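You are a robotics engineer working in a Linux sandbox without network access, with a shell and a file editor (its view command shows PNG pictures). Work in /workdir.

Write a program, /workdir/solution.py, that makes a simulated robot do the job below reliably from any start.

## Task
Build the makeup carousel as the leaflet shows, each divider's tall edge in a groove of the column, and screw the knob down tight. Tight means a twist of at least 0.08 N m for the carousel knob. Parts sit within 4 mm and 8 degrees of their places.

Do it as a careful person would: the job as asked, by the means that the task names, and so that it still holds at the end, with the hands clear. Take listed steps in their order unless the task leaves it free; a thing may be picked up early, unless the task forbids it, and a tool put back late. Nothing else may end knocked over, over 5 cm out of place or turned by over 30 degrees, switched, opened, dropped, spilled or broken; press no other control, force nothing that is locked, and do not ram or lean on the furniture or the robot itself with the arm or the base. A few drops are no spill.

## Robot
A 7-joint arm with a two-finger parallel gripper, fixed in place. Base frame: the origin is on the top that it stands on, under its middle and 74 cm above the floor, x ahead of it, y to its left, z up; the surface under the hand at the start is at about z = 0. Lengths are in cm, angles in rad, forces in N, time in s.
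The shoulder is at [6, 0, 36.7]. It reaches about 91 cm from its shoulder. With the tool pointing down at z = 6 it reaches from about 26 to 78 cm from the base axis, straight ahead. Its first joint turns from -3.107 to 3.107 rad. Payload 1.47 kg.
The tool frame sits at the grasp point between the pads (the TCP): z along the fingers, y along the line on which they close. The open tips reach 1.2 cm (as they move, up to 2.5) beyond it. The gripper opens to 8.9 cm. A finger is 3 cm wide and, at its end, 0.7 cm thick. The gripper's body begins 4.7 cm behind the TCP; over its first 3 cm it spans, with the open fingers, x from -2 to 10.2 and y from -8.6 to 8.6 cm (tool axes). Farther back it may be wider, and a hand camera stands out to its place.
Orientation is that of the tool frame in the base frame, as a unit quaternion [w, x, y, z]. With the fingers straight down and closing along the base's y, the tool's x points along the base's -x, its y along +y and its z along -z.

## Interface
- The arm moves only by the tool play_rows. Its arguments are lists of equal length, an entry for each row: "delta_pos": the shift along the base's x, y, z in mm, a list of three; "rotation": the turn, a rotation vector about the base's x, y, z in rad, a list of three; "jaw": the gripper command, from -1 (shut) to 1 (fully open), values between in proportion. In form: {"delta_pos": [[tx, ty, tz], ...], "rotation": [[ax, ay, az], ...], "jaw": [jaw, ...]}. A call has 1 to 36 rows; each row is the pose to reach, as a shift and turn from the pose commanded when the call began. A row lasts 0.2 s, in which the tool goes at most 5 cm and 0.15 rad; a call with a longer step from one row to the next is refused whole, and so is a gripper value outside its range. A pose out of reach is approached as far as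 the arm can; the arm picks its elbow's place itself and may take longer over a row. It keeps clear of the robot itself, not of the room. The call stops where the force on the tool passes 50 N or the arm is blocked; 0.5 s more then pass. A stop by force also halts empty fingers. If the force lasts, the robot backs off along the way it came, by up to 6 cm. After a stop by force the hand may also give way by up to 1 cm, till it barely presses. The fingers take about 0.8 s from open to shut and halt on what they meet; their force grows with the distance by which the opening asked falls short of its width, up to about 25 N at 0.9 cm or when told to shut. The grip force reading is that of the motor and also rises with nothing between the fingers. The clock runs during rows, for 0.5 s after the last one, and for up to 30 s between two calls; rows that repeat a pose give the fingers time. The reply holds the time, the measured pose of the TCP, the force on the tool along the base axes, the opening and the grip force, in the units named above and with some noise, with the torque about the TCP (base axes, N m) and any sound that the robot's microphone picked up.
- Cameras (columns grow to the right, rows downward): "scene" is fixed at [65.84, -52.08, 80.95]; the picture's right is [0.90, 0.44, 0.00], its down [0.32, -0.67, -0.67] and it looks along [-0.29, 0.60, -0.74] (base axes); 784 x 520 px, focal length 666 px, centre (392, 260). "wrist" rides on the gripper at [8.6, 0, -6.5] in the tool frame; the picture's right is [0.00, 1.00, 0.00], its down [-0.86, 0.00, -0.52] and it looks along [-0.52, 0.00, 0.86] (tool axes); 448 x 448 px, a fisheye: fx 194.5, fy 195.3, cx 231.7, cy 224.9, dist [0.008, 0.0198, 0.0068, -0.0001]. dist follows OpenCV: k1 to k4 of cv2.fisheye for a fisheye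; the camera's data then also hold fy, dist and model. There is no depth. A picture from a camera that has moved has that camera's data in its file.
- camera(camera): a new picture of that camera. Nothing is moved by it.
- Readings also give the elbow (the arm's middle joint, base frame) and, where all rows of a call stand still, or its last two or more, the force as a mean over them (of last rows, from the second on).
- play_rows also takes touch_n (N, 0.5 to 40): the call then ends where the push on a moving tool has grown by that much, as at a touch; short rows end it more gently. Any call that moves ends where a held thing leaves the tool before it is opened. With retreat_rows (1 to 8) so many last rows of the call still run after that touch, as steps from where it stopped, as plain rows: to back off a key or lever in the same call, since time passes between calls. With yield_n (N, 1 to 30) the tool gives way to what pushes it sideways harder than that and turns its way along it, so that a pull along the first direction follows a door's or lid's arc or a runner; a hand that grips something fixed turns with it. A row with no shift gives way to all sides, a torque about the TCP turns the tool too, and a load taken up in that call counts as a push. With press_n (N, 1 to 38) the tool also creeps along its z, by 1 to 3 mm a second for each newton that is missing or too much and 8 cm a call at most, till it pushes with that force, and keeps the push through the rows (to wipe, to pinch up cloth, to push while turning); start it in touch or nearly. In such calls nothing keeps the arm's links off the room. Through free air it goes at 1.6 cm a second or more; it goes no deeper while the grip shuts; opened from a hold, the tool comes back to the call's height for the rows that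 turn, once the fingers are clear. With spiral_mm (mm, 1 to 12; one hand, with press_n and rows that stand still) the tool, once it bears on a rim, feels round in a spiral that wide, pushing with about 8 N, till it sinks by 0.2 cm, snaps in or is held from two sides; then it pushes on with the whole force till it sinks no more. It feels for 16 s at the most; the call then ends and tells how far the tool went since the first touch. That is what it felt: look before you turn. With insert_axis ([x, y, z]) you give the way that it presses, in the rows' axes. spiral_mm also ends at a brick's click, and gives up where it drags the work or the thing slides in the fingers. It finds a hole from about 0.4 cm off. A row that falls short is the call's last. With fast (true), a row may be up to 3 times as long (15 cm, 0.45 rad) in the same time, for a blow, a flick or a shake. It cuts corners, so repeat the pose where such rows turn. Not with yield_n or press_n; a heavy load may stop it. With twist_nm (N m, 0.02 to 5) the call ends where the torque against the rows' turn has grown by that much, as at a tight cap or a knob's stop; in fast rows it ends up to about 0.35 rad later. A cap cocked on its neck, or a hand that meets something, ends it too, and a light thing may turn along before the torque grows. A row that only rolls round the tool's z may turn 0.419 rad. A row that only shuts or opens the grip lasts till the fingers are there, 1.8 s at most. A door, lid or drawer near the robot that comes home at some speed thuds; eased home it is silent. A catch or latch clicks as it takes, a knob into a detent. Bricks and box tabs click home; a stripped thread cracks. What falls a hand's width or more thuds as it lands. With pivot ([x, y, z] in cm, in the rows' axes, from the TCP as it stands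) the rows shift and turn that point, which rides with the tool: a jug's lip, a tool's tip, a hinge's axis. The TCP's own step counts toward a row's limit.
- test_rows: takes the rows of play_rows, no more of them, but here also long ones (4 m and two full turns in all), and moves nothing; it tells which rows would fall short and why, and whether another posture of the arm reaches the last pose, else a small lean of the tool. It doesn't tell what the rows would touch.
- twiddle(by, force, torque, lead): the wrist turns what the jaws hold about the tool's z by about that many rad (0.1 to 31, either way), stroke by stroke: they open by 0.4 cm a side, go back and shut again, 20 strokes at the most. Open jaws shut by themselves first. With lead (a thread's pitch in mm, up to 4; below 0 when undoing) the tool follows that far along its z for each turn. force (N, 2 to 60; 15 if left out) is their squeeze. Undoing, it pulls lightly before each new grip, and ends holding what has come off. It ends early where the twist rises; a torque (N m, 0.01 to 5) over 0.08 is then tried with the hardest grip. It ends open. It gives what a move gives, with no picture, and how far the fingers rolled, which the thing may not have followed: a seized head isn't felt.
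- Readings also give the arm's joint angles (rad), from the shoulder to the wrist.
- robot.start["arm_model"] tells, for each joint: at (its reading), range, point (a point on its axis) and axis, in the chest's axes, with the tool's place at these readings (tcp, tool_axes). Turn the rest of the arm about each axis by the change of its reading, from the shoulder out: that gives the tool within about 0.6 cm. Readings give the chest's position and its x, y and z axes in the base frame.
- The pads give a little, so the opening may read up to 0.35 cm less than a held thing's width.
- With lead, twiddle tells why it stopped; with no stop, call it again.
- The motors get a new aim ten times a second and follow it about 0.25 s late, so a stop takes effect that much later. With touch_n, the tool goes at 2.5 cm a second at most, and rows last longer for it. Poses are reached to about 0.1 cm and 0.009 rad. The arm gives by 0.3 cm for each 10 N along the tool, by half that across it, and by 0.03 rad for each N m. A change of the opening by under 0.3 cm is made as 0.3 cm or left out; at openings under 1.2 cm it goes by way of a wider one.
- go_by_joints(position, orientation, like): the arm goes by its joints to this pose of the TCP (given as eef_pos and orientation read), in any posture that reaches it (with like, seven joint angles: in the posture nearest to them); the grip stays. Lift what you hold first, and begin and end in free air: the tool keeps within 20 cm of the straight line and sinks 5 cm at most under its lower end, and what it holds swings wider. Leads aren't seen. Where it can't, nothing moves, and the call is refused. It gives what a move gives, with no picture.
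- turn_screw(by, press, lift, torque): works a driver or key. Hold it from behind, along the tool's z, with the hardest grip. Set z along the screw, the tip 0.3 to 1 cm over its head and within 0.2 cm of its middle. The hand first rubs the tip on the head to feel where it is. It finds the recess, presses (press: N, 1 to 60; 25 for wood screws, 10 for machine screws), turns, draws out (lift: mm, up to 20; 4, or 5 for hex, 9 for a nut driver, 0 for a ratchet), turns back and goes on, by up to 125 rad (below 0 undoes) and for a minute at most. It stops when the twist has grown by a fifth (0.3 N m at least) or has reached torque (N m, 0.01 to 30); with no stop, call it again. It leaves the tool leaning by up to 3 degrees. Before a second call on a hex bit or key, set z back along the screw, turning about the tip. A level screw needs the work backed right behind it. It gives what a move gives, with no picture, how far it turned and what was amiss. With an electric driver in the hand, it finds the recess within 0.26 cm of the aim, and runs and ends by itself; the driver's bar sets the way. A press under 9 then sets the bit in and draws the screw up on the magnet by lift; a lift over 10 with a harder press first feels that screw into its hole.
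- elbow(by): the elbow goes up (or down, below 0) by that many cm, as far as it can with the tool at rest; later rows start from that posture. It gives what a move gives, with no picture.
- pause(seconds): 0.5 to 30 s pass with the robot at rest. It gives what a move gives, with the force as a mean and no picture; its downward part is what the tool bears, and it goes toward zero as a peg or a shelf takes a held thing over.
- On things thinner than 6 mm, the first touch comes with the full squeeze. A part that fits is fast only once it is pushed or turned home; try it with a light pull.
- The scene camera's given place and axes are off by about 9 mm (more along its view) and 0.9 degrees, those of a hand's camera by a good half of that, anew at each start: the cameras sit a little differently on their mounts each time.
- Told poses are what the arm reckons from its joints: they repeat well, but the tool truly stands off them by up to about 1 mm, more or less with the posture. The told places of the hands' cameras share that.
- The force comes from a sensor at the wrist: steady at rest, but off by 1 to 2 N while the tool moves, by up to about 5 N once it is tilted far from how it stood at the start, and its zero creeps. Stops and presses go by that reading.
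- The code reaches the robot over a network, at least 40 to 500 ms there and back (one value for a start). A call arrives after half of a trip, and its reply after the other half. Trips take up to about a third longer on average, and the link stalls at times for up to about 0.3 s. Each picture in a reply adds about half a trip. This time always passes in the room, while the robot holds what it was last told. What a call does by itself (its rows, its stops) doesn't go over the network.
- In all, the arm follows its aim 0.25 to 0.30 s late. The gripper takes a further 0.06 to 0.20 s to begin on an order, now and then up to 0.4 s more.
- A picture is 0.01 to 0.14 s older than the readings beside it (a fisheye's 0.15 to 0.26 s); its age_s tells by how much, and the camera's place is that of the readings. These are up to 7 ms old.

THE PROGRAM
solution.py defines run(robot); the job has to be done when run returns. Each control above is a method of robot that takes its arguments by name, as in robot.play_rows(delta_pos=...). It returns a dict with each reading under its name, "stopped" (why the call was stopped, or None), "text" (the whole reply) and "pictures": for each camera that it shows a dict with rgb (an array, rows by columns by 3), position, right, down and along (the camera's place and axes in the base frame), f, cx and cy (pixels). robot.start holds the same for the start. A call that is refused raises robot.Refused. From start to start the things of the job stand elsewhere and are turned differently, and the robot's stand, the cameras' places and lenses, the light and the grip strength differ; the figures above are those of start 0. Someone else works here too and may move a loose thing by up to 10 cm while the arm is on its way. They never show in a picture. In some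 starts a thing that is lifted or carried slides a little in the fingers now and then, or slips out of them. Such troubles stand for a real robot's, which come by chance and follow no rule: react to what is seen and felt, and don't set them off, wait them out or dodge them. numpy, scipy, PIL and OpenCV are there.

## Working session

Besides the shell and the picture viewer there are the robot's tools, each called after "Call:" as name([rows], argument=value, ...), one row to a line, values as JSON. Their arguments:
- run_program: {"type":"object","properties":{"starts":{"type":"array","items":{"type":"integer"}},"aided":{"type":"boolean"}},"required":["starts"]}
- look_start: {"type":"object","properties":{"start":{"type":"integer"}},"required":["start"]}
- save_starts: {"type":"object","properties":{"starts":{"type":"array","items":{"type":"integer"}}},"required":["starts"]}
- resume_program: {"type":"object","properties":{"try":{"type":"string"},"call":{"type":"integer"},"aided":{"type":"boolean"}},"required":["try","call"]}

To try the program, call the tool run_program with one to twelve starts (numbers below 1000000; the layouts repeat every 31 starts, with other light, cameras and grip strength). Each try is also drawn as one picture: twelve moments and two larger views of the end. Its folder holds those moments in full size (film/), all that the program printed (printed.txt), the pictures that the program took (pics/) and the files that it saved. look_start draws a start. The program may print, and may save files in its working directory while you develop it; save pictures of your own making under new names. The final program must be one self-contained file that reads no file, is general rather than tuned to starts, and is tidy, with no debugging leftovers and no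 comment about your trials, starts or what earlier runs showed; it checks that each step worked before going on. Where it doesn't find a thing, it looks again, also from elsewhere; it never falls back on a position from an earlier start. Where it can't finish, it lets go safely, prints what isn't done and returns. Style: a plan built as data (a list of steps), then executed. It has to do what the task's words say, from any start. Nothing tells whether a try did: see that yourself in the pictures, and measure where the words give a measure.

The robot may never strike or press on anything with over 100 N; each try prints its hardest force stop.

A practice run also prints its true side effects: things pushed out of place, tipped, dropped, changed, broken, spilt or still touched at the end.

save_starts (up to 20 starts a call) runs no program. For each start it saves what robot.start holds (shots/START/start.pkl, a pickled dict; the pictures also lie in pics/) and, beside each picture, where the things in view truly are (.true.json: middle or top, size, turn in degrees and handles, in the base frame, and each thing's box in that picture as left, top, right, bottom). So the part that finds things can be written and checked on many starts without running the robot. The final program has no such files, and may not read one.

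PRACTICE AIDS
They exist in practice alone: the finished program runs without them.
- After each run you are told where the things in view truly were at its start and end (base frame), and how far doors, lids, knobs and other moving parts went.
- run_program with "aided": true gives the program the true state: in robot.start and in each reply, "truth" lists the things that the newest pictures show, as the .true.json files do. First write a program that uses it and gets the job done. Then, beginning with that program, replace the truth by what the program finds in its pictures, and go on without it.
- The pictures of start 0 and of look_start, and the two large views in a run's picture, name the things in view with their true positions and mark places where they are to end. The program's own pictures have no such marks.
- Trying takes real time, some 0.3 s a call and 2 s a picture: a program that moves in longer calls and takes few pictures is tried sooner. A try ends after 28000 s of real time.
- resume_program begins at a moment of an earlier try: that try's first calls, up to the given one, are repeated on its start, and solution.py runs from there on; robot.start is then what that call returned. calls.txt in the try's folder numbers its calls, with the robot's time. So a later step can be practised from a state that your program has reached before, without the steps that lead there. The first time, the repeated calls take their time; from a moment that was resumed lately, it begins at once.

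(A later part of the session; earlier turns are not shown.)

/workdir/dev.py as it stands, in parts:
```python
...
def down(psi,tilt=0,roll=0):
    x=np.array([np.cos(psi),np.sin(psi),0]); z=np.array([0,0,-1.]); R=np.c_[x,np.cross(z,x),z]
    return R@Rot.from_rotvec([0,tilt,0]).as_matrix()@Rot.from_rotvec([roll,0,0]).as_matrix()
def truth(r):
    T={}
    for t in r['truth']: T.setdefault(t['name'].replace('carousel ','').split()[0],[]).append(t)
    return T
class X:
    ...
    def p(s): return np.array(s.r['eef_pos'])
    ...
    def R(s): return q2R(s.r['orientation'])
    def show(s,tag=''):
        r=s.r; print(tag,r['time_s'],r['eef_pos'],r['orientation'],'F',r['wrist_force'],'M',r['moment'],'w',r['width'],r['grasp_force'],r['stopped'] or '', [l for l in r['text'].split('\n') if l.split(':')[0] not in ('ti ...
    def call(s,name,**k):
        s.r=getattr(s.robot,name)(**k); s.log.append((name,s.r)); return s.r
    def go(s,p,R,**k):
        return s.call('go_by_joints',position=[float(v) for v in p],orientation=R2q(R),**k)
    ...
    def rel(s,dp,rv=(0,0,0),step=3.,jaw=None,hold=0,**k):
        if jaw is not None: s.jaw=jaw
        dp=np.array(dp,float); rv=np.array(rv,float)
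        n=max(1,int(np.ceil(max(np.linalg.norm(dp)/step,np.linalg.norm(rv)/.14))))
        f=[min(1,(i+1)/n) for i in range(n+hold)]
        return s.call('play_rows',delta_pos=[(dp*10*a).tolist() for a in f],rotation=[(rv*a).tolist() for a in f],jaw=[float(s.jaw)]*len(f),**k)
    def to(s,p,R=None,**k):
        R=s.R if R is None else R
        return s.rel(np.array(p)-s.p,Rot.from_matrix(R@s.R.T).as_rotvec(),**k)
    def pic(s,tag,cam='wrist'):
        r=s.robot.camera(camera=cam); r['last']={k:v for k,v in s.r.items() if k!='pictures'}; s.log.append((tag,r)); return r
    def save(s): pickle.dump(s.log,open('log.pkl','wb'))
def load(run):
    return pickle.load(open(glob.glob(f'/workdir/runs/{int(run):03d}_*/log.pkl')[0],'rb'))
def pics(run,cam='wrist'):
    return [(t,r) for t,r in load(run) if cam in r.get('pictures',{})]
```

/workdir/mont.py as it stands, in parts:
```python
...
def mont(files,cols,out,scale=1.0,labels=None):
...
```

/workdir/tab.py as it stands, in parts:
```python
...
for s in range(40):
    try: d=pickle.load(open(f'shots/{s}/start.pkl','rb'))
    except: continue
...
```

```bash
cd /workdir; python3 - <<'E'
import pickle,glob,numpy as np
o=pickle.load(open(sorted(glob.glob('runs/*/out.pkl'))[-1],'rb'))
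last=None
for t,c,m,j in o:
    ch='' if last is None else ('P' if np.abs(m-last)[:3].max()>.015 else ' ')+('R' if np.abs(m-last)[3:].max()>.0025 else ' ')
    if ch.strip() or t not in('x.1','x-.1','rx'): print(t,np.round(c[:3]*10,1),np.round(c[3:]*1e3).astype(int),'err',np.round((m-c)[:3]*10,1),np.round((m-c)[3:]*1e3).astype(int),ch)
    last=m
E
```

```text
zero [0. 0. 0.] [0 0 0] err [ 0.3 -0.1  0.3] [ 2 -2  2] 
zero [0. 0. 0.] [0 0 0] err [ 0.3 -0.1  0.3] [ 2 -2  2]   
zero [0. 0. 0.] [0 0 0] err [ 0.3 -0.1  0.3] [ 2 -2  2]   
x.1 [1.1 0.  0. ] [0 0 0] err [0.2 0.4 0.5] [ 2 -2  2] P 
x.1 [1.9 0.  0. ] [0 0 0] err [-0.2 -0.7  0.4] [ 2 -2  2] P 
x.1 [2.2 0.  0. ] [0 0 0] err [0.5 0.1 0.5] [ 2 -2  2] P 
x-.1 [1.9 0.  0. ] [0 0 0] err [-0.1 -0.8  0.1] [ 2 -2  2] P 
x-.1 [1.3 0.  0. ] [0 0 0] err [0.1 0.4 0. ] [ 2 -2  2] P 
x-.1 [1.2 0.  0. ] [0 0 0] err [0.2 0.1 0. ] [ 2 -2  2] P 
y2 [1. 2. 0.] [0 0 0] err [0.2 0.7 0.2] [ 2 -4  2] P 
y2 [1. 0. 0.] [0 0 0] err [0.3 0.1 0.1] [ 2 -2  2] P 
y2 [1. 2. 0.] [0 0 0] err [ 0.1  0.8 -0.2] [ 2 -4  2] P 
y2 [1. 0. 0.] [0 0 0] err [ 0.3  0.1 -0.1] [ 2 -2  2] P 
y2 [1. 2. 0.] [0 0 0] err [ 0.2 -0.2 -0.3] [ 2 -2  0] P 
y2 [1. 0. 0.] [0 0 0] err [ 0.3 -0.1 -0.3] [ 2 -4  2] P 
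y2 [1. 2. 0.] [0 0 0] err [-0.8  0.  -0.4] [ 2 -2  2] P 
y2 [1. 0. 0.] [0 0 0] err [ 0.6 -0.4 -0.3] [ 2 -4  2] P 
y2 [1. 2. 0.] [0 0 0] err [-0.5 -0.1 -0.5] [ 2 -2  2] P 
y2 [1. 0. 0.] [0 0 0] err [ 0.4 -0.2 -0.3] [ 2 -4  2] P 
y2 [1. 2. 0.] [0 0 0] err [0.3 0.2 0.5] [ 2 -4  0] P 
y2 [1. 0. 0.] [0 0 0] err [ 0.  -0.1  0.5] [ 2 -2  2] P 
y2 [1. 2. 0.] [0 0 0] err [0.3 0.1 0.3] [ 2 -2  2] P 
y2 [1. 0. 0.] [0 0 0] err [ 0.1 -0.5  0.2] [ 2 -4  2] P 
y2 [1. 2. 0.] [0 0 0] err [0.  0.2 0.1] [ 2 -2  2] P 
y2 [1. 0. 0.] [0 0 0] err [0.1 0.1 0. ] [ 2 -4  2] P 
z5 [1. 0. 5.] [0 0 0] err [ 0.1 -0.5  0.1] [ 2 -4  2] P 
z5 [1. 0. 0.] [0 0 0] err [ 0.  -0.3 -0.4] [ 2 -2  2] P 
z5 [1. 0. 5.] [0 0 0] err [-0.2 -0.3 -0.2] [ 2 -4  2] P 
z5 [1. 0. 0.] [0 0 0] err [-0.3 -0.4 -0.1] [ 2 -2  2] P 
z5 [1. 0. 5.] [0 0 0] err [-0.2 -0.4 -0.2] [ 2 -4  2] P 
z5 [1. 0. 0.] [0 0 0] err [ 0.1 -0.2 -0.1] [ 2 -2  2] P 
z5 [1. 0. 5.] [0 0 0] err [ 0.  -0.3 -0.2] [ 2 -4  2] P 
z5 [1. 0. 0.] [0 0 0] err [0.2 0.4 0.1] [ 2 -2  2] P 
z5 [1. 0. 5.] [0 0 0] err [-0.2  0.2 -0.3] [ 2 -4  2] P 
z5 [1. 0. 0.] [0 0 0] err [-0.3  0.4 -0.4] [ 2 -2  2] P 
z5 [1. 0. 5.] [0 0 0] err [ 0.  -0.6  0. ] [ 2 -4  2] P 
z5 [1. 0. 0.] [0 0 0] err [-0.2  0.4 -0.1] [ 2 -2  2] P 
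z-2 [ 1.  0. -2.] [0 0 0] err [-0.4  0.4 -0.5] [ 2 -2  2] P 
z-2 [ 1.  0. -4.] [0 0 0] err [-0.2  0.4 -0.6] [ 2 -2  2] P 
z-2 [ 1.  0. -6.] [0 0 0] err [-0.3  0.3 -0.3] [ 2 -2  2] P 
z-2 [ 1.  0. -8.] [0 0 0] err [-0.3  0.3 -0.6] [ 2 -2  2] P 
z-2 [  1.   0. -10.] [0 0 0] err [-0.2  0.3 -0.6] [ 2 -2  2] P 
z-2 [  1.   0. -12.] [0 0 0] err [-0.3  0.  -0.5] [ 2 -2  2] P 
z-2 [  1.   0. -14.] [0 0 0] err [ 0.   0.3 -0.5] [ 2 -2  2] P 
z-2 [  1.   0. -16.] [0 0 0] err [ 0.2  0.  -0. ] [ 2 -4  2] P 
z-2 [  1.   0. -18.] [0 0 0] err [0.3 0.1 0.3] [ 2 -4  2] P 
z-2 [  1.   0. -20.] [0 0 0] err [0.1 0.1 0.2] [ 2 -4  2] P 
z-2 [  1.   0. -22.] [0 0 0] err [ 0.1  0.  -0.2] [ 2 -2  2] P 
z-2 [  1.   0. -24.] [0 0 0] err [0.  0.1 0.4] [ 2 -2  2] P 
rx [  1.   0. -24.] [1 0 0] err [0.  0.1 0.6] [ 1 -2  2] P 
rx [  1.   0. -24.] [6 0 0] err [-0.1 -0.1  0.3] [4 0 2] PR
rx [  1.   0. -24.] [7 0 0] err [-0.2  0.   0.1] [3 2 2] P 
rx [  1.   0. -24.] [16  0  0] err [-0.2 -0.1  0. ] [2 6 0]  R
rx [  1.   0. -24.] [19  0  0] err [-0.2 -0.2  0.2] [ 1 -4  0]  R
rx [  1.   0. -24.] [20  0  0] err [-0.3 -0.1  0. ] [ 0 -4  0] P 
rz [  1.   0. -24.] [20  0 30] err [-0.3 -0.1  0. ] [ 0 -2  2]  R
rz [  1.   0. -24.] [20  0  0] err [-0.2 -0.1  0. ] [ 0 -4  0]  R
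rz [  1.   0. -24.] [20  0 30] err [-0.3 -0.1  0. ] [ 0 -4 -2]  R
rz [  1.   0. -24.] [20  0  0] err [-0.2 -0.2 -0.1] [ 0 -4  0]  R
rz [  1.   0. -24.] [20  0 30] err [-0.3 -0.2 -0.1] [ 0 -4 -2]  R
rz [  1.   0. -24.] [20  0  0] err [-0.2 -0.2 -0.1] [ 0 -4  0]  R
rz [  1.   0. -24.] [20  0 30] err [-0.2 -0.2 -0.1] [ 2 -4 -4]  R
rz [  1.   0. -24.] [20  0  0] err [-0.2 -0.2 -0.2] [ 2 -4  0]  R
rz [  1.   0. -24.] [20  0 30] err [-0.3 -0.2 -0.2] [ 0 -2 -4]  R
rz [  1.   0. -24.] [20  0  0] err [-0.2 -0.2 -0.2] [ 2 -4  0]  R
rz [  1.   0. -24.] [20  0 30] err [-0.2 -0.2 -0.2] [ 2 -4 -4]  R
rz [  1.   0. -24.] [20  0  0] err [-0.2 -0.2 -0.3] [ 0 -4  0]  R
big [ 31.   0. -24.] [20  0  0] err [ 0.3 -0.4 -0.1] [ 0 -2  0] P 
big [  1.   0. -24.] [20  0  0] err [ 0.2 -0.2 -0.1] [ 0 -4 -4] PR
big [ 31.   0. -24.] [20  0  0] err [-0.1  0.  -0.6] [ 0 -2  0] PR
big [  1.   0. -24.] [20  0  0] err [-0.4 -0.3  0.6] [ 0 -6 -2] PR
big [ 31.   0. -24.] [20  0  0] err [-0.3  0.   0. ] [ 0 -2  0] PR
big [  1.   0. -24.] [20  0  0] err [ 0.  -0.1  0. ] [ 0 -6 -2] PR
big [ 31.   0. -24.] [20  0  0] err [0. 0. 0.] [ 0 -2  0] PR
big [  1.   0. -24.] [20  0  0] err [0.4 0.3 0.1] [ 0 -6 -4] PR
big [ 31.   0. -24.] [20  0  0] err [-0.3  0.2 -0.5] [ 2 -2  0] PR
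big [  1.   0. -24.] [20  0  0] err [-0.4 -0.3  0.4] [ 0 -6 -2] PR
touch [  1.   0. -29.] [20  0  0] err [ 0.2 -0.3 -0.2] [ 0 -2 -2] PR
touch [  1.   0. -34.] [20  0  0] err [-0.1  0.  -0.3] [ 0 -2 -2] P 
touch [  1.   0. -39.] [20  0  0] err [ 0.5 -0.2 -0.1] [ 0 -4 -2] P 
touch [  1.   0. -44.] [20  0  0] err [-0.7  0.2 -0.5] [ 0 -2 -2] P 
touch [  1.   0. -49.] [20  0  0] err [-0.2  0.1  0.5] [ 0 -4 -2] P 
touch [  1.   0. -54.] [20  0  0] err [0.  0.2 0. ] [ 0 -2 -2] P 
touch [  1.   0. -59.] [20  0  0] err [0.3 0.1 0. ] [ 0 -4 -2] P 
touch [  1.   0. -64.] [20  0  0] err [0.  0.  0.2] [ 0 -2 -2] P 
press [  1.   0. -64.] [20  0  0] err [-0.1  0.3 -0.8] [ 0 -4 -2] P 
press [  1.   0. -64.] [20  0  0] err [ 0.1  0.1 -3.3] [ 0 -4 -2] P 
press [  1.   0. -64.] [20  0  0] err [ 0.3  0.5 -4.1] [ 0 -4 -2] P 
press [  1.   0. -64.] [20  0  0] err [ 0.1  0.3 -6.1] [ 0 -4 -2] P 
press [  1.   0. -64.] [20  0  0] err [ 0.   0.3 -8.6] [ 0 -2 -2] P 
press [  1.   0. -64.] [20  0  0] err [ 0.4  0.1 -9.5] [ 0 -2 -2] P 
press [  1.   0. -64.] [20  0  0] err [  0.3   0.3 -11.4] [ 0 -2 -2] P 
press [  1.   0. -64.] [20  0  0] err [  0.3   0.2 -12.5] [ 0 -4 -2] P 
```

```bash
cd /workdir
cat > vis0.py <<'E'
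import numpy as np, cv2
from scipy.spatial.transform import Rotation as Rot
from scipy.optimize import least_squares
from scipy import ndimage
MP=np.array([8.671,-.082,-6.421]); MR=np.array([[0,-.85602,-.51696],[1,0,0],[0,-.51696,.85602]])
class View:
    def __init__(s,pic,fix=None):
        s.pic=pic; s.rgb=pic['rgb']; s.R0=np.c_[pic['right'],pic['down'],pic['along']]; s.p0=np.array(pic['position'],float)
        s.fish='dist' in pic; s.set(np.zeros(6) if fix is None else fix)
        s.tR=s.R0@MR.T; s.tp=s.p0-s.tR@MP
        s.lin=(s.rgb/255.)**2.2
    def set(s,fix):
        s.R=s.R0@Rot.from_rotvec(fix[3:6]).as_matrix(); s.p=s.p0+s.R0@fix[:3]; return s
    def px(s,P):
        c=(np.asarray(P,float)-s.p)@s.R; k=s.pic
        if not s.fish: return c[...,:2]/c[...,2:]*k['f']+[k['cx']-.5,k['cy']-.5]
        r=np.hypot(c[...,0],c[...,1])+1e-9; t=np.arctan2(r,c[...,2]); d=k['dist']; t2=t*t
        td=t*(1+t2*(d[0]+t2*(d[1]+t2*(d[2]+t2*d[3]))))
        return c[...,:2]*(td/r)[...,None]*[k['f'],k['fy']]+[k['cx'],k['cy']]
    def ray(s,uv):
        k=s.pic; uv=np.asarray(uv,float)
        if not s.fish:
            a=(uv-[k['cx']-.5,k['cy']-.5])/k['f']; c=np.concatenate([a,np.ones_like(a[...,:1])],-1)
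            return c@s.R.T
        a=(uv-[k['cx'],k['cy']])/[k['f'],k['fy']]; td=np.linalg.norm(a,axis=-1)+1e-9; t=td.copy(); d=k['dist']
        for _ in range(12):
            t2=t*t; t=td/(1+t2*(d[0]+t2*(d[1]+t2*(d[2]+t2*d[3]))))
        c=np.concatenate([a*(np.sin(t)/td)[...,None],np.cos(t)[...,None]],-1)
        return c@s.R.T
    def on(s,uv,z):
        d=s.ray(uv); return s.p+d*((z-s.p[2])/d[...,2])[...,None]
    def ortho(s,o,ex,ey,half,res,img=None):
        a=np.arange(-half[0],half[0]+1e-6,res); b=np.arange(-half[1],half[1]+1e-6,res)
        P=np.array(o,float)+a[None,:,None]*np.array(ex,float)+b[:,None,None]*np.array(ey,float)
        uv=s.px(P).astype(np.float32)
        return cv2.remap(s.rgb if img is None else img,uv[...,0],uv[...,1],cv2.INTER_CUBIC)
def ring(c,r,n=90):
    a=np.arange(n)*2*np.pi/n; u=np.c_[np.cos(a),np.sin(a),0*a]
    return np.array(c)+r*u,u
def edges(v,img,P,U,reach,sign=-1):
    T=np.cross(U,[0,0,1.]); uv=v.px(P); t=v.px(P+.01*T)-uv; n=t[:,::-1]*[1,-1]; n/=np.linalg.norm(n,axis=1)[:,None]
    n*=np.sign(((v.px(P+.01*U)-uv)*n).sum(1))[:,None]
    s=np.arange(-reach-1,reach+1.01,.25); q=uv[:,None]+s[None,:,None]*n[:,None]
    pr=ndimage.map_coordinates(img,[q[...,1],q[...,0]],order=3,mode='nearest')
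    g=sign*ndimage.gaussian_filter1d(pr,2,axis=1,order=1)*4
    i=np.argmax(g[:,4:-4],1)+4; k=np.arange(len(P)); a,b,c=g[k,i-1],g[k,i],g[k,i+1]
    off=s[i]+.25*np.clip(.5*(a-c)/(a-2*b+c-1e-9),-1,1)
    return uv+off[:,None]*n,n,b
E
cat > t1.py <<'E'
from dev import *; from vis0 import *
V=[View(r['pictures']['wrist']) for t,r in pics(5) if t=='cal']
for gamma in (1,0):
  x=np.r_[np.zeros(6),64.1,-7.4,6.25,2.4,0]
  for it,reach in enumerate((8,4,2,1.5)):
    E=[]
    for v in V:
        v.set(x); P,U=ring([x[6],x[7],x[9]],x[8]); img=(v.lin if gamma else v.rgb/255.)[...,2]
        q,n,g=edges(v,img,P,U,reach)
        ok=(g>.3*np.median(g))&(np.linalg.norm(q-224,axis=1)<215)&(q[:,1]<250)
        ok&=((v.p-P)*U).sum(1)<0
        E.append((q,n,ok))
    def res(x,split=False):
        P,U=ring([x[6],x[7],x[9]],x[8]); o=[(((v.set(x).px(P)-q)*n).sum(1)+x[10])[ok] for v,(q,n,ok) in zip(V,E)]
        return o if split else np.r_[np.concatenate(o),(x[9]-2.4)*100]
    s=least_squares(res,x,loss='soft_l1',f_scale=.2); x=s.x
  print(np.round(x,4),[round(float(np.std(r)),2) for r in res(x,True)])
  for v,(q,n,ok) in zip(V,E):
    v.set(x)
    f=lambda c:(((v.px(ring(c,x[8])[0])-q)*n).sum(1)+x[10])[ok]
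    print('  ',np.round((least_squares(f,[x[6],x[7],2.4],loss='soft_l1',f_scale=.2).x-[x[6],x[7],2.4])*10,2),ok.sum(),end='')
  print()
  if gamma: np.save('tmp/fix0.npy',x[:6])
E
python3 t1.py
```

```text
[-2.92800e-01  6.15600e-01  9.46000e-01 -1.08000e-02  5.20000e-03
  1.00000e-04  6.39903e+01 -7.43860e+00  6.10600e+00  2.39400e+00
  2.10400e-01] [0.21, 0.2, 0.22, 0.29, 0.16, 0.19, 0.14, 0.24, 0.17, 0.15]
   [ 0.14  0.09 -0.01] 90   [-0.03 -0.03 -0.09] 90   [ 0.22  0.11 -0.4 ] 90   [-0.36  0.52 -0.22] 33   [ 0.1  -0.02 -0.11] 90   [-0.14  0.27  0.22] 66   [-0.06  0.06  0.09] 90   [-0.2  -0.25 -0.29] 90   [ 0.13 -0.02  0.5 ] 90   [-0.08  0.   -0.42] 90
[-2.93800e-01  6.00100e-01  9.32300e-01 -1.15000e-02  5.30000e-03
 -0.00000e+00  6.39981e+01 -7.43960e+00  6.12390e+00  2.37410e+00
  3.62900e-01] [0.2, 0.18, 0.21, 0.31, 0.15, 0.18, 0.14, 0.25, 0.15, 0.15]
   [ 0.13  0.09 -0.18] 90   [-0.03 -0.04 -0.29] 90   [ 0.2   0.1  -0.58] 90   [-0.34  0.54 -0.68] 33   [ 0.1  -0.   -0.29] 90   [-0.13  0.24 -0.02] 66   [-0.05  0.05 -0.1 ] 90   [-0.2  -0.26 -0.49] 90   [ 0.14 -0.02  0.29] 90   [-0.07  0.01 -0.63] 90
```

```bash
cd /workdir; cat > t2.py <<'E'
from dev import *; from vis0 import *; from mont import *
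fix=np.load('tmp/fix0.npy'); P=pics(5)
V=lambda tag:[View(r['pictures']['wrist'],fix) for t,r in P if t==tag]
def grid(im,res,half,step):
    im=np.ascontiguousarray(im[:,:,::-1])
    for ax in (0,1):
        for a in np.arange(-20,20.01,step):
            p=int(round((a+half[ax])/res))
            if ax==0: cv2.line(im,(p,0),(p,14 if abs(a)>1e-6 else 2000),(0,255,0),1); cv2.putText(im,f'{a:.1f}',(p-10,26),0,.35,(0,255,0))
            else: cv2.line(im,(0,p),(14 if abs(a)>1e-6 else 2000,p),(0,255,0),1); cv2.putText(im,f'{-a:.1f}',(16,p+4),0,.35,(0,255,0))
    return im
o=[]
def add(v,c,ex,ey,h,step): o.append(grid(v.ortho(c,ex,ey,(h,h),h/300),h/300,(h,h),step))
add(V('col')[0],[39.85,26.1,10],[1,0,0],[0,-1,0],2.4,.5)
add(V('rod')[0],[45.2,10.9,14.3],[1,0,0],[0,-1,0],1,.2)
add(V('cal')[1],[63.99,-7.44,2.4],[1,0,0],[0,-1,0],7,1)
a=np.radians(-126); u=np.array([np.cos(a),np.sin(a),0]); n=np.array([np.cos(np.radians(-36)),np.sin(np.radians(-36)),0])
add(V('div')[2],np.array([51.35,-16.8,5.4])+n*.2,u,[0,0,-1],6,1)
v=V('side')[3]; d=np.array([26.9,4,0])-v.p; d[2]=0; d/=np.linalg.norm(d)
add(v,[26.9,4,1.5],np.cross(d,[0,0,1]),[0,0,-1],3,.5)
v=V('side')[0]; d=np.array([45.3,10.9,0])-v.p; d[2]=0; d/=np.linalg.norm(d)
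add(v,[45.3,10.9,2],np.cross(d,[0,0,1]),[0,0,-1],8.5,1)
mont(o,3,'tmp/m1.png')
E
python3 t2.py
```

```text
(no output)
```

View /workdir/tmp/m1.png

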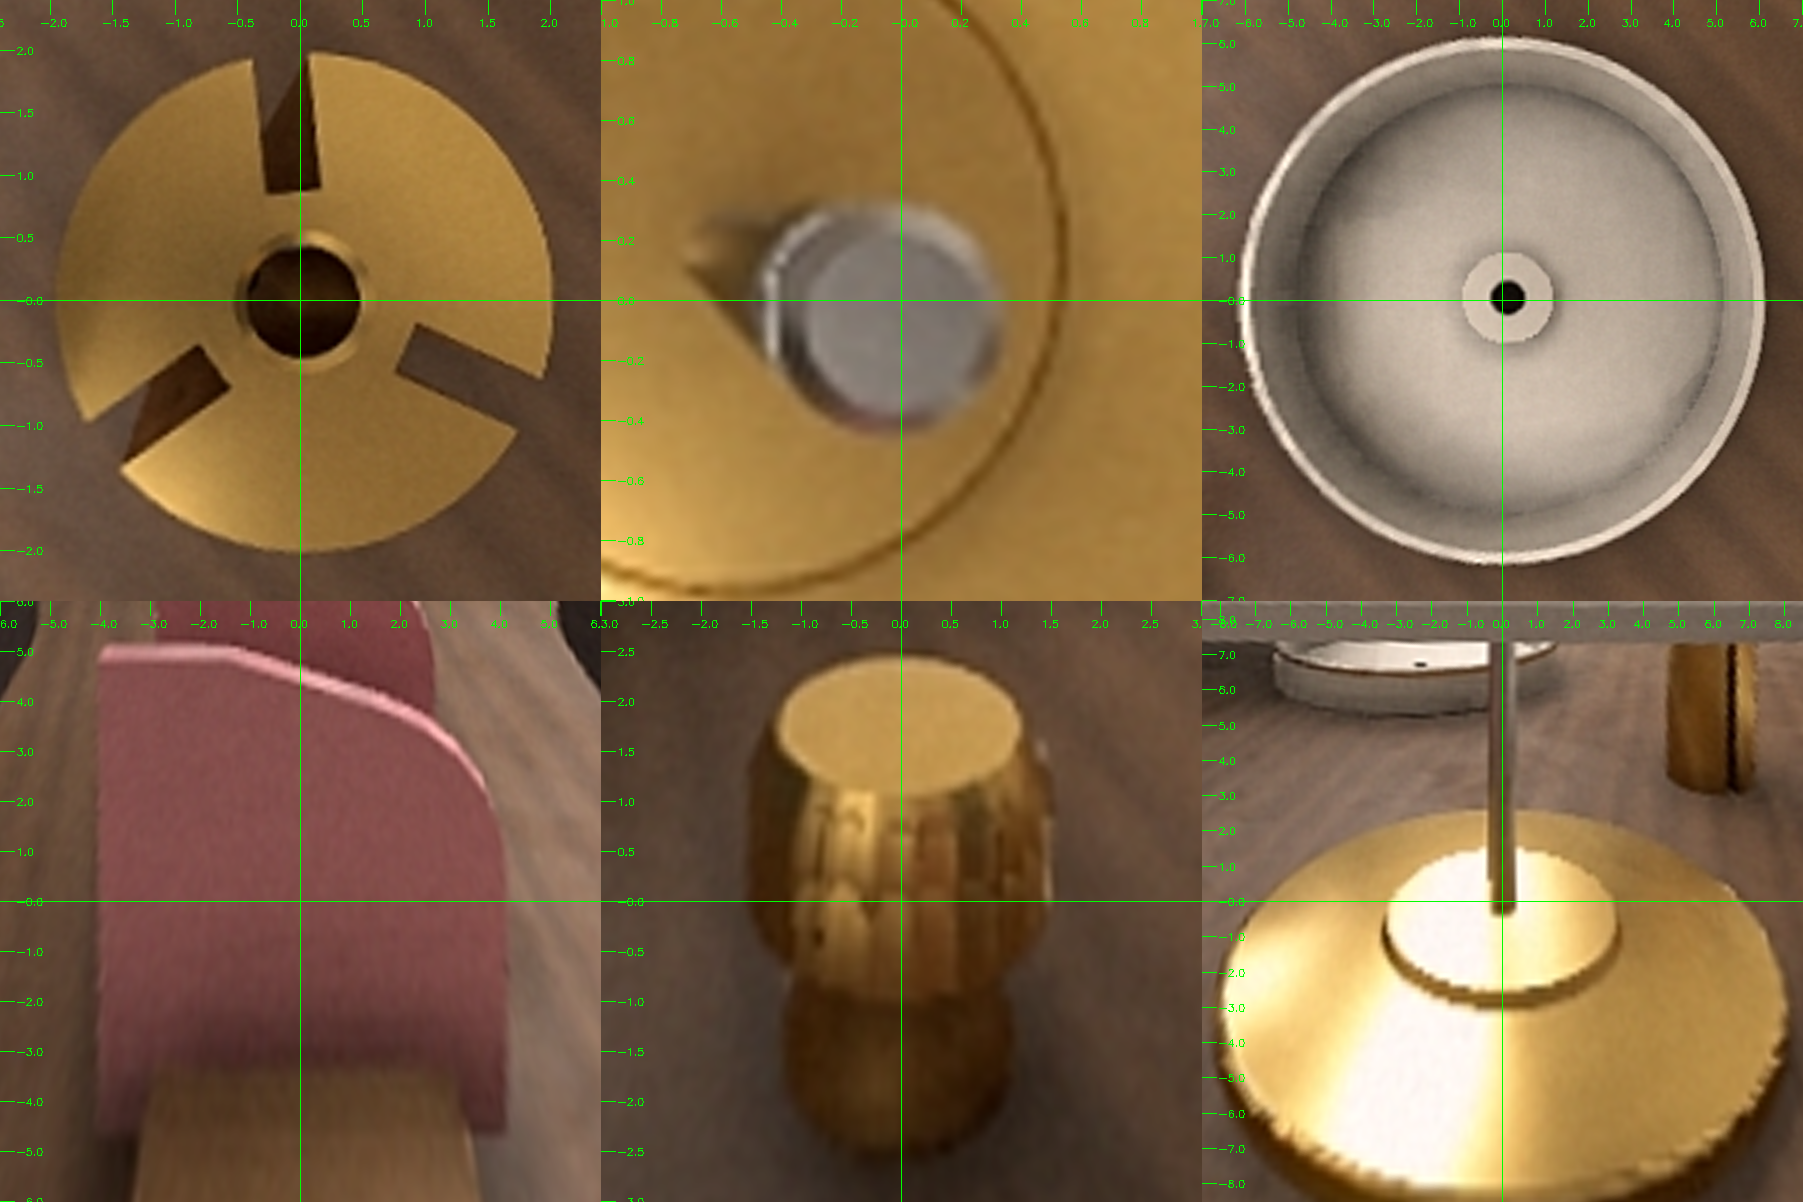

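```bash
cd /workdir
cat > t2.py <<'E'
from dev import *; from vis0 import *; from mont import *
fix=np.load('tmp/fix0.npy')
def grid(im,res,half,step,c=(0,0)):
    im=np.ascontiguousarray(im[:,:,::-1])
    for ax in (0,1):
        for a in np.arange(-100,100.01,step):
            p=int(round((a+half[ax])/res))
            if ax==0: cv2.line(im,(p,0),(p,2000),(0,160,0),1); cv2.putText(im,f'{a+c[0]:.0f}',(p+2,12),0,.35,(0,255,0))
            else: cv2.line(im,(0,p),(2000,p),(0,160,0),1); cv2.putText(im,f'{c[1]-a:.0f}',(2,p-2),0,.35,(0,255,0))
    return im
o=[]
def add(v,c,ex,ey,h,step,cc): o.append(grid(v.ortho(c,ex,ey,(h,h),h/300),h/300,(h,h),step,cc))
P=pics(3)
add(View(P[4][1]['pictures']['wrist'],fix),[10,10,10],[1,0,0],[0,-1,0],20,5,(10,10))
for s in (2,18):
    d=pickle.load(open(f'shots/{s}/start.pkl','rb')); add(View(d['pictures']['scene']),[0,0,10],[1,0,0],[0,-1,0],30,5,(0,0))
r=pics(5,'scene')[-1][1]; v=View(r['pictures']['scene'])
add(v,[55.17,-3.03,35],[1,0,0],[0,0,-1],20,5,(0,15))
d=pickle.load(open(f'shots/6/start.pkl','rb')); v=View(d['pictures']['scene'])
add(v,np.array(d['eef_pos'])+[0,0,15],[-1,0,0],[0,0,-1],20,5,(0,15))
d=pickle.load(open(f'shots/24/start.pkl','rb')); v=View(d['pictures']['scene'])
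add(v,np.array(d['eef_pos'])+[0,0,15],[-1,0,0],[0,0,-1],20,5,(0,15))
mont(o,3,'tmp/m1.png')
E
python3 t2.py
```

```text
(no output)
```

View /workdir/tmp/m1.png

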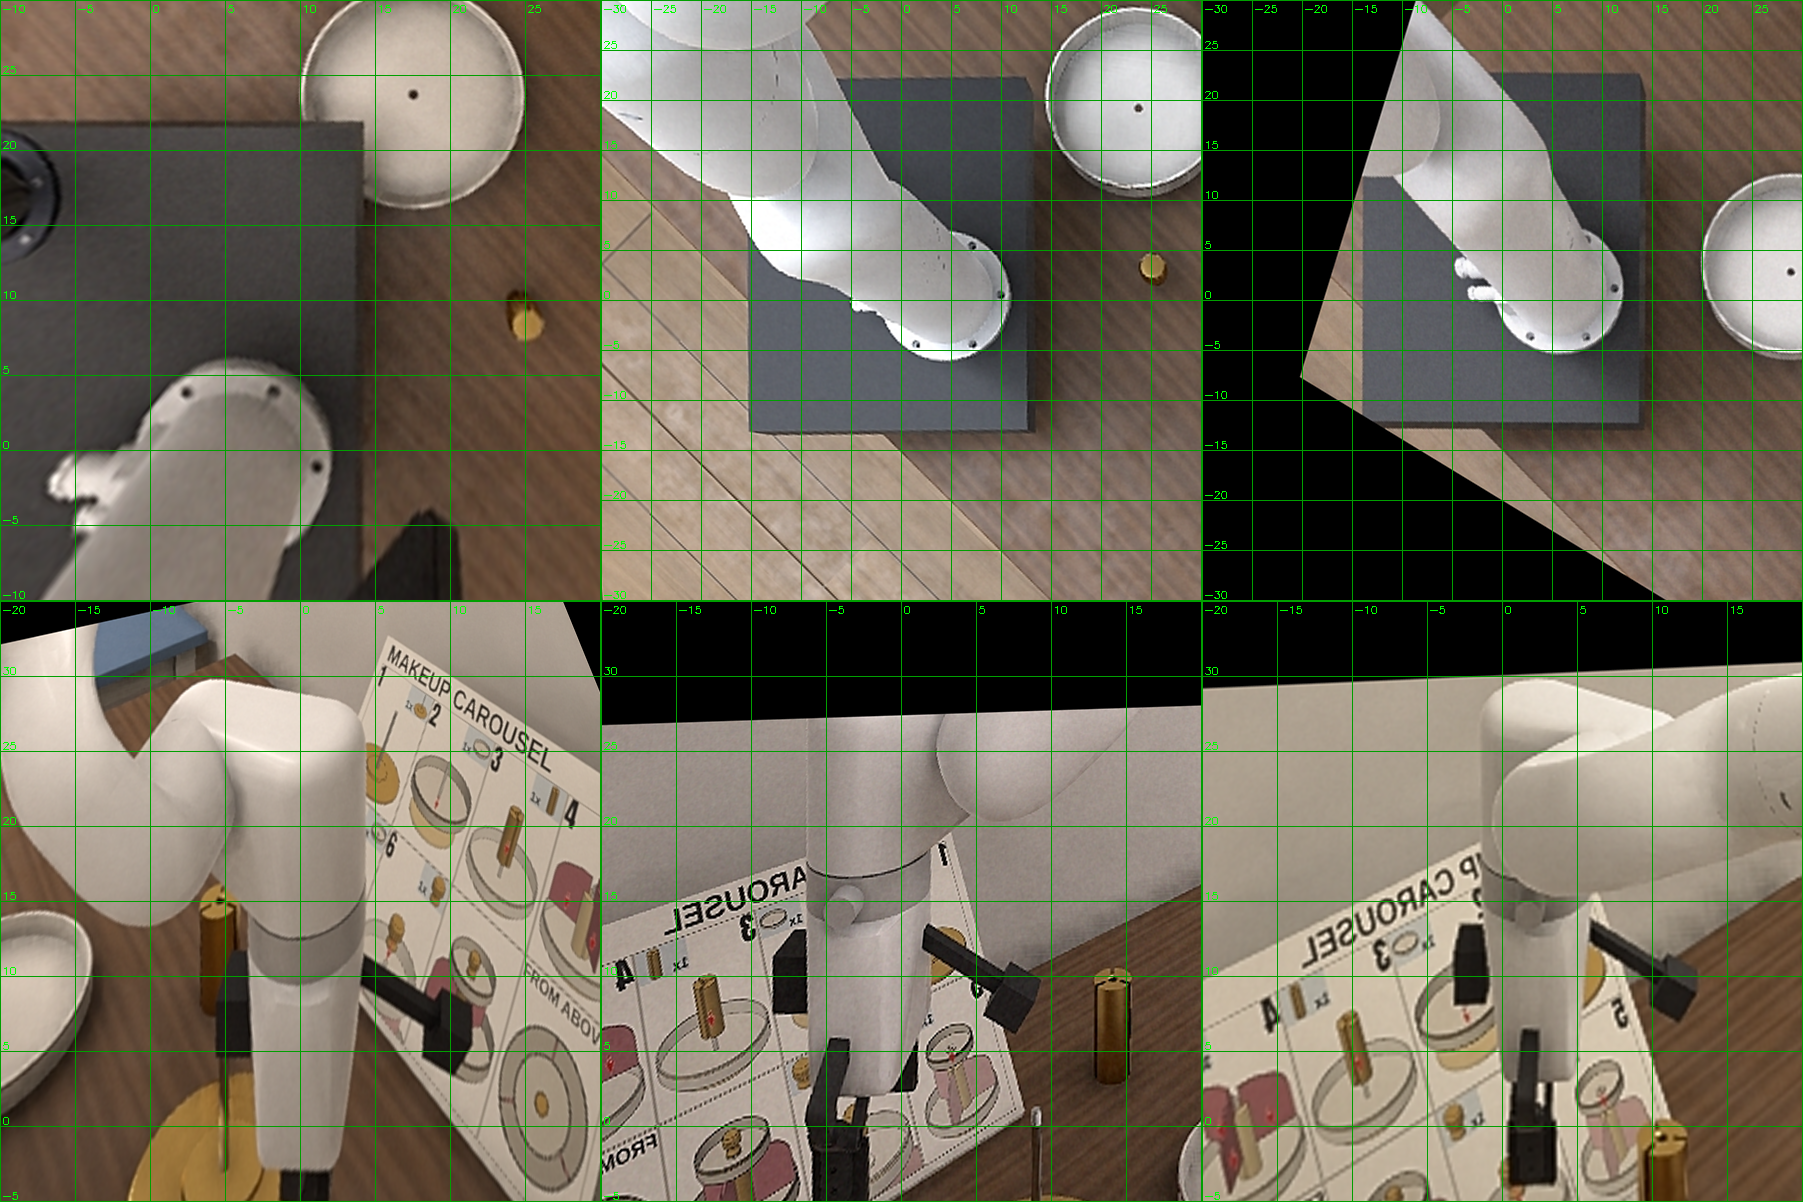

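```bash
cd /workdir
cat >> vis0.py <<'E'
def fitring(v,c,r,img,free=2,sign=-1,reaches=(8,3,1.5),inner=True):
    """centre (and height, tilt) of a circle"""
    x=np.r_[c,0,0].astype(float)
    def model(x):
        P,U=ring([0,0,0],r); Q=Rot.from_rotvec([x[3],x[4],0]).as_matrix(); return P@Q.T+x[:3],U@Q.T
    for reach in reaches:
        P,U=model(x); q,n,g=edges(v,img,P,U,reach,sign)
        ok=(g>.3*np.percentile(g,70))&(np.linalg.norm(q-224,axis=1)<217)
        if inner: ok&=((v.p-P)*U).sum(1)<0
        f=lambda y:((v.px(model(np.r_[y,x[free:]])[0])-q)*n).sum(1)[ok]+.2
        s=least_squares(f,x[:free],loss='cauchy',f_scale=.3); x[:free]=s.x
    return x,ok.sum(),np.median(np.abs(s.fun))
E
cat >> dev.py <<'E'
def settle(x,pt,target,R,tol=.025,n=8):
    """bring tool-frame point pt to target (xy), orientation R"""
    x.to(np.array(target)-R@pt,R)
    for i in range(n):
        e=np.array(target)-(x.p+x.R@pt)
        if np.hypot(*e[:2])<tol: break
        d=e*(.8 if i==0 else .4)
        x.call('play_rows',delta_pos=[(d*10+[0,0,3]).tolist(),(d*10).tolist()],rotation=[[0,0,0]]*2,jaw=[float(x.jaw)]*2)
    print('settle',i,np.round(e,3))
def tru(r,*names):
    for k,v in truth(r).items():
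        if k in names:
            for t in v: print('   T',k,t['centre'],t['yaw'],t['tilt'],t['foot_top_z'])
E
cat > solution.py <<'E'
import sys; sys.path.insert(0,'/workdir')
from dev import *; from vis0 import *
fix=np.load('/workdir/tmp/fix0.npy')
def run(robot):
    x=X(robot); T=truth(robot.start)
    c={k:np.array(v[0]['centre']) for k,v in T.items()}
    def look(tag):
        r=x.pic(tag); tru(r,'foot','large','grooved'); return View(r['pictures']['wrist'],fix)
    try:
        x.go([40,8,25],down(0.2)); x.to([40.5,10,17],hold=2); v=look('foot')
        f,n,e=fitring(v,[45.3,10.9,.7],7.55,v.lin[...,0]-v.lin[...,2],free=3,inner=False); print('foot',f,n,e)
        R=down(np.radians(120)); x.go([24,22,25],R); x.to([23,22,15],hold=2); v=look('dish')
        d,n,e=fitring(v,[17.2,23.2,2.8],9.5,v.lin[...,2],free=3); print('dish',d,n,e)
        u=np.array([np.cos(np.radians(30)),np.sin(np.radians(30)),0])
        g=d[:3]*[1,1,0]+u*9.38
        x.rel([0,0,0],jaw=-.5); x.to(g+[0,0,8],R); x.to(g+[0,0,3.1],R,touch_n=3,hold=1); x.show('down')
        x.rel([0,0,0],jaw=-1,hold=2); x.show('grip'); v=look('gripped')
        print(fitring(v,d[:3],9.5,v.lin[...,2],free=5))
        x.rel([0,0,1.5],hold=3); x.show('lift'); v=look('lifted')
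        print(fitring(v,d[:3]+[0,0,1.5],9.5,v.lin[...,2],free=5))
        x.rel([8,2,0],step=2); x.rel([0,0,14.5],hold=3); x.show('up')
        R2=down(np.radians(20)); x.to(x.p+[5,-6,0],R2)
        hole=np.array([0,9.38*np.sign(R[:,1]@-u),.3]); tip=np.r_[f[:2],14.3]
        x.to(tip+[0,0,4.5]-R2@hole,R2,hold=3); x.show('over'); v=look('over')
        d,n,e=fitring(v,x.p+x.R@hole,9.5,v.lin[...,2],free=5); print(d,n,e)
        Q=Rot.from_rotvec([d[3],d[4],0]).as_matrix(); h=v.tR.T@(d[:3]-Q[:,2]*2.8-v.tp); print('hole in tool',h)
        R2=Q.T@v.tR
        settle(x,h,tip+[0,0,.4],R2); x.rel([0,0,0],hold=2); v=look('just over'); x.show()
        x.rel([0,0,-1.5],step=.15,touch_n=1.5); x.show('in?'); v=look('in')
        if not x.r['stopped']:
            x.rel([0,0,-10],step=.5,touch_n=4); x.show('down')
            x.rel([0,0,-2],step=.15,touch_n=3); x.show('seat'); x.rel([0,0,0],hold=2); x.show()
            x.rel([0,0,0],jaw=-.5); x.show('open'); x.rel([0,0,16],hold=2); v=look('done')
    finally: x.save()
E
```

```text
(no output)
```

Call:
run_program(starts=[0], aided=true)

```text
start 0: the program ran to its end; ended at 52 s after 31 calls; force stops 0; side effects: mc lower is still touched; picture: runs/007_start0/film.png
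truly, at the start (base frame, cm): carousel foot middle [45.3, 10.9, 7.1], turned -115.0 degrees; large carousel dish middle [17.2, 23.2, 1.4], turned 115.0 degrees; grooved column middle [39.9, 26.1, 5.0], turned 6.0 degrees; carousel divider middle [43.2, -11.0, 5.4], turned -126.0 degrees; carousel divider middle [47.3, -13.9, 5.4], turned -126.0 degrees; carousel divider middle [51.4, -16.8, 5.4], turned -126.0 degrees; small carousel dish middle [64.1, -7.4, 1.2], turned 73.0 degrees; carousel knob middle [26.9, 4.0, 1.7], turned -142.0 degrees; slotted block middle [47.3, -13.9, 1.1], turned -36.0 degrees
truly, at the end (base frame, cm): carousel foot middle [45.3, 10.9, 7.1], turned -115.0 degrees; large carousel dish middle [46.1, 11.0, 15.7], turned 16.0 degrees; carousel divider middle [43.2, -11.0, 5.4], turned -126.0 degrees; carousel divider middle [47.3, -13.9, 5.4], turned -126.0 degrees; carousel divider middle [51.4, -16.8, 5.4], turned -126.0 degrees; small carousel dish middle [64.1, -7.4, 1.2], turned 73.0 degrees; carousel knob middle [26.9, 4.0, 1.7], turned -142.0 degrees; slotted block middle [47.3, -13.9, 1.1], turned -36.0 degrees; leaflet middle [66.3, 27.0, 13.3], turned -46.0 degrees
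8.2 [25.29, 27.68, 3.15] [0.0, 0.502, 0.865, 0.001] F [-0.4, 0.1, 0.2] M [-0.01, -0.07, 0.0] w 2.24 0.0  
grip 20.2 [25.28, 27.71, 3.14] [0.0, 0.502, 0.865, 0.001] F [-1.2, 0.3, 0.2] M [-0.13, -0.19, -0.03] w 0.44 23.4  ['mean force: [-0.6, -0.15, 0.31]']
   T foot [45.3, 10.9, 7.1] -115.0 0 [0.0, 14.3]
   T large [17.2, 23.0, 1.4] 116.0 0 [0.0, 2.8]
   T grooved [39.9, 26.1, 5.0] 6.0 0 [0.0, 10.0]
(array([ 1.05996863e+01, -7.72348715e+00, -2.22086575e+00,  4.47238614e-01,
        6.98084620e-03]), np.int64(28), np.float64(0.1509459049670432))
lift 22.6 [25.31, 27.73, 4.57] [0.0, 0.502, 0.865, 0.002] F [-0.1, -0.5, -2.2] M [0.17, -0.17, 0.0] w 0.44 23.5  ['mean force: [-0.2, -0.54, -1.93]']
   T foot [45.3, 10.9, 7.1] -115.0 0 [0.0, 14.3]
   T large [17.2, 23.0, 2.7] 116.0 1 [1.2, 4.3]
   T grooved [39.9, 26.1, 5.0] 6.0 0 [0.0, 10.0]
(array([ 1.37450644e+01,  2.43990840e+01,  4.51341655e+00,  9.64972722e-03,
       -1.51299830e-01]), np.int64(34), np.float64(0.11022296972635309))
up 27.8 [33.31, 29.68, 19.09] [-0.001, 0.502, 0.865, 0.002] F [-0.3, -0.3, -1.8] M [0.13, -0.2, -0.01] w 0.44 23.9  ['mean force: [-0.56, -0.51, -1.46]']
over 34.5 [48.38, 1.98, 19.08] [0.0, 0.985, 0.173, 0.001] F [-0.7, -0.1, -1.5] M [-0.14, -0.16, 0.0] w 0.44 23.8  ['mean force: [-0.34, -0.47, -1.51]']
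   T foot [45.3, 10.9, 7.1] -115.0 0 [0.0, 14.3]
   T large [45.1, 10.8, 17.2] 16.0 1 [15.6, 18.8]
   T grooved [39.9, 26.1, 5.0] 6.0 0 [0.0, 10.0]
[ 4.41176990e+01  1.05090150e+01  1.84029896e+01  2.24078768e-03
 -1.62033262e-02] 29 0.12115986644155569
hole in tool [-1.03525039 -9.46966098  3.45909415]
settle 7 [-0.036  0.033 -0.019]
   T foot [45.3, 10.9, 7.1] -115.0 0 [0.0, 14.3]
   T large [46.1, 11.1, 16.3] 16.0 1 [14.7, 18.0]
   T grooved [39.9, 26.1, 5.0] 6.0 0 [0.0, 10.0]
 48.8 [49.46, 2.29, 18.16] [0.001, 0.985, 0.174, -0.005] F [-0.3, -0.4, -1.7] M [-0.1, -0.11, 0.0] w 0.44 23.2  ['mean force: [-0.31, -0.35, -1.66]']
in? 51.6 [49.49, 2.27, 17.52] [0.001, 0.985, 0.174, -0.005] F [-0.4, 0.0, -1.4] M [-0.16, -0.13, 0.0] w 0.44 23.2 stopped in row 6: the force on the tool changed by as much as was asked; the commanded pose now lies on the row's line, as far along as the tool got ["stopped in row 6: the force on the tool changed by as much as was asked; the commanded pose now lies on the row's line, as far along as the tool got"]
   T foot [45.3, 10.9, 7.1] -115.0 0 [0.0, 14.3]
   T large [46.1, 11.0, 15.7] 16.0 1 [14.1, 17.3]
   T grooved [39.9, 26.1, 5.0] 6.0 0 [0.0, 10.0]
```

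```bash
cd /workdir; head -12 runs/007_start0/printed.txt | cut -c1-200; python3 - <<'E'
from dev import *; from mont import *
P=pics(7)[2:]
mont([r['pictures']['wrist']['rgb'][:,:,::-1].copy() for t,r in P],3,'tmp/m1.png',1.2,[t for t,r in P])
E
```

```text
   T foot [45.3, 10.9, 7.1] -115.0 0 [0.0, 14.3]
   T large [17.2, 23.2, 1.4] 115.0 0 [0.0, 2.8]
   T grooved [39.9, 26.1, 5.0] 6.0 0 [0.0, 10.0]
foot [45.19376556 10.79191987  0.60232347  0.          0.        ] 90 0.15082701773648335
   T foot [45.3, 10.9, 7.1] -115.0 0 [0.0, 14.3]
   T large [17.2, 23.2, 1.4] 115.0 0 [0.0, 2.8]
   T grooved [39.9, 26.1, 5.0] 6.0 0 [0.0, 10.0]
dish [17.21798817 23.0505064   2.76170875  0.          0.        ] 73 0.0877137661503431
down 18.2 [25.29, 27.68, 3.15] [0.0, 0.502, 0.865, 0.001] F [-0.4, 0.1, 0.2] M [-0.01, -0.07, 0.0] w 2.24 0.0  
grip 20.2 [25.28, 27.71, 3.14] [0.0, 0.502, 0.865, 0.001] F [-1.2, 0.3, 0.2] M [-0.13, -0.19, -0.03] w 0.44 23.4  ['mean force: [-0.6, -0.15, 0.31]']
   T foot [45.3, 10.9, 7.1] -115.0 0 [0.0, 14.3]
   T large [17.2, 23.0, 1.4] 116.0 0 [0.0, 2.8]
```

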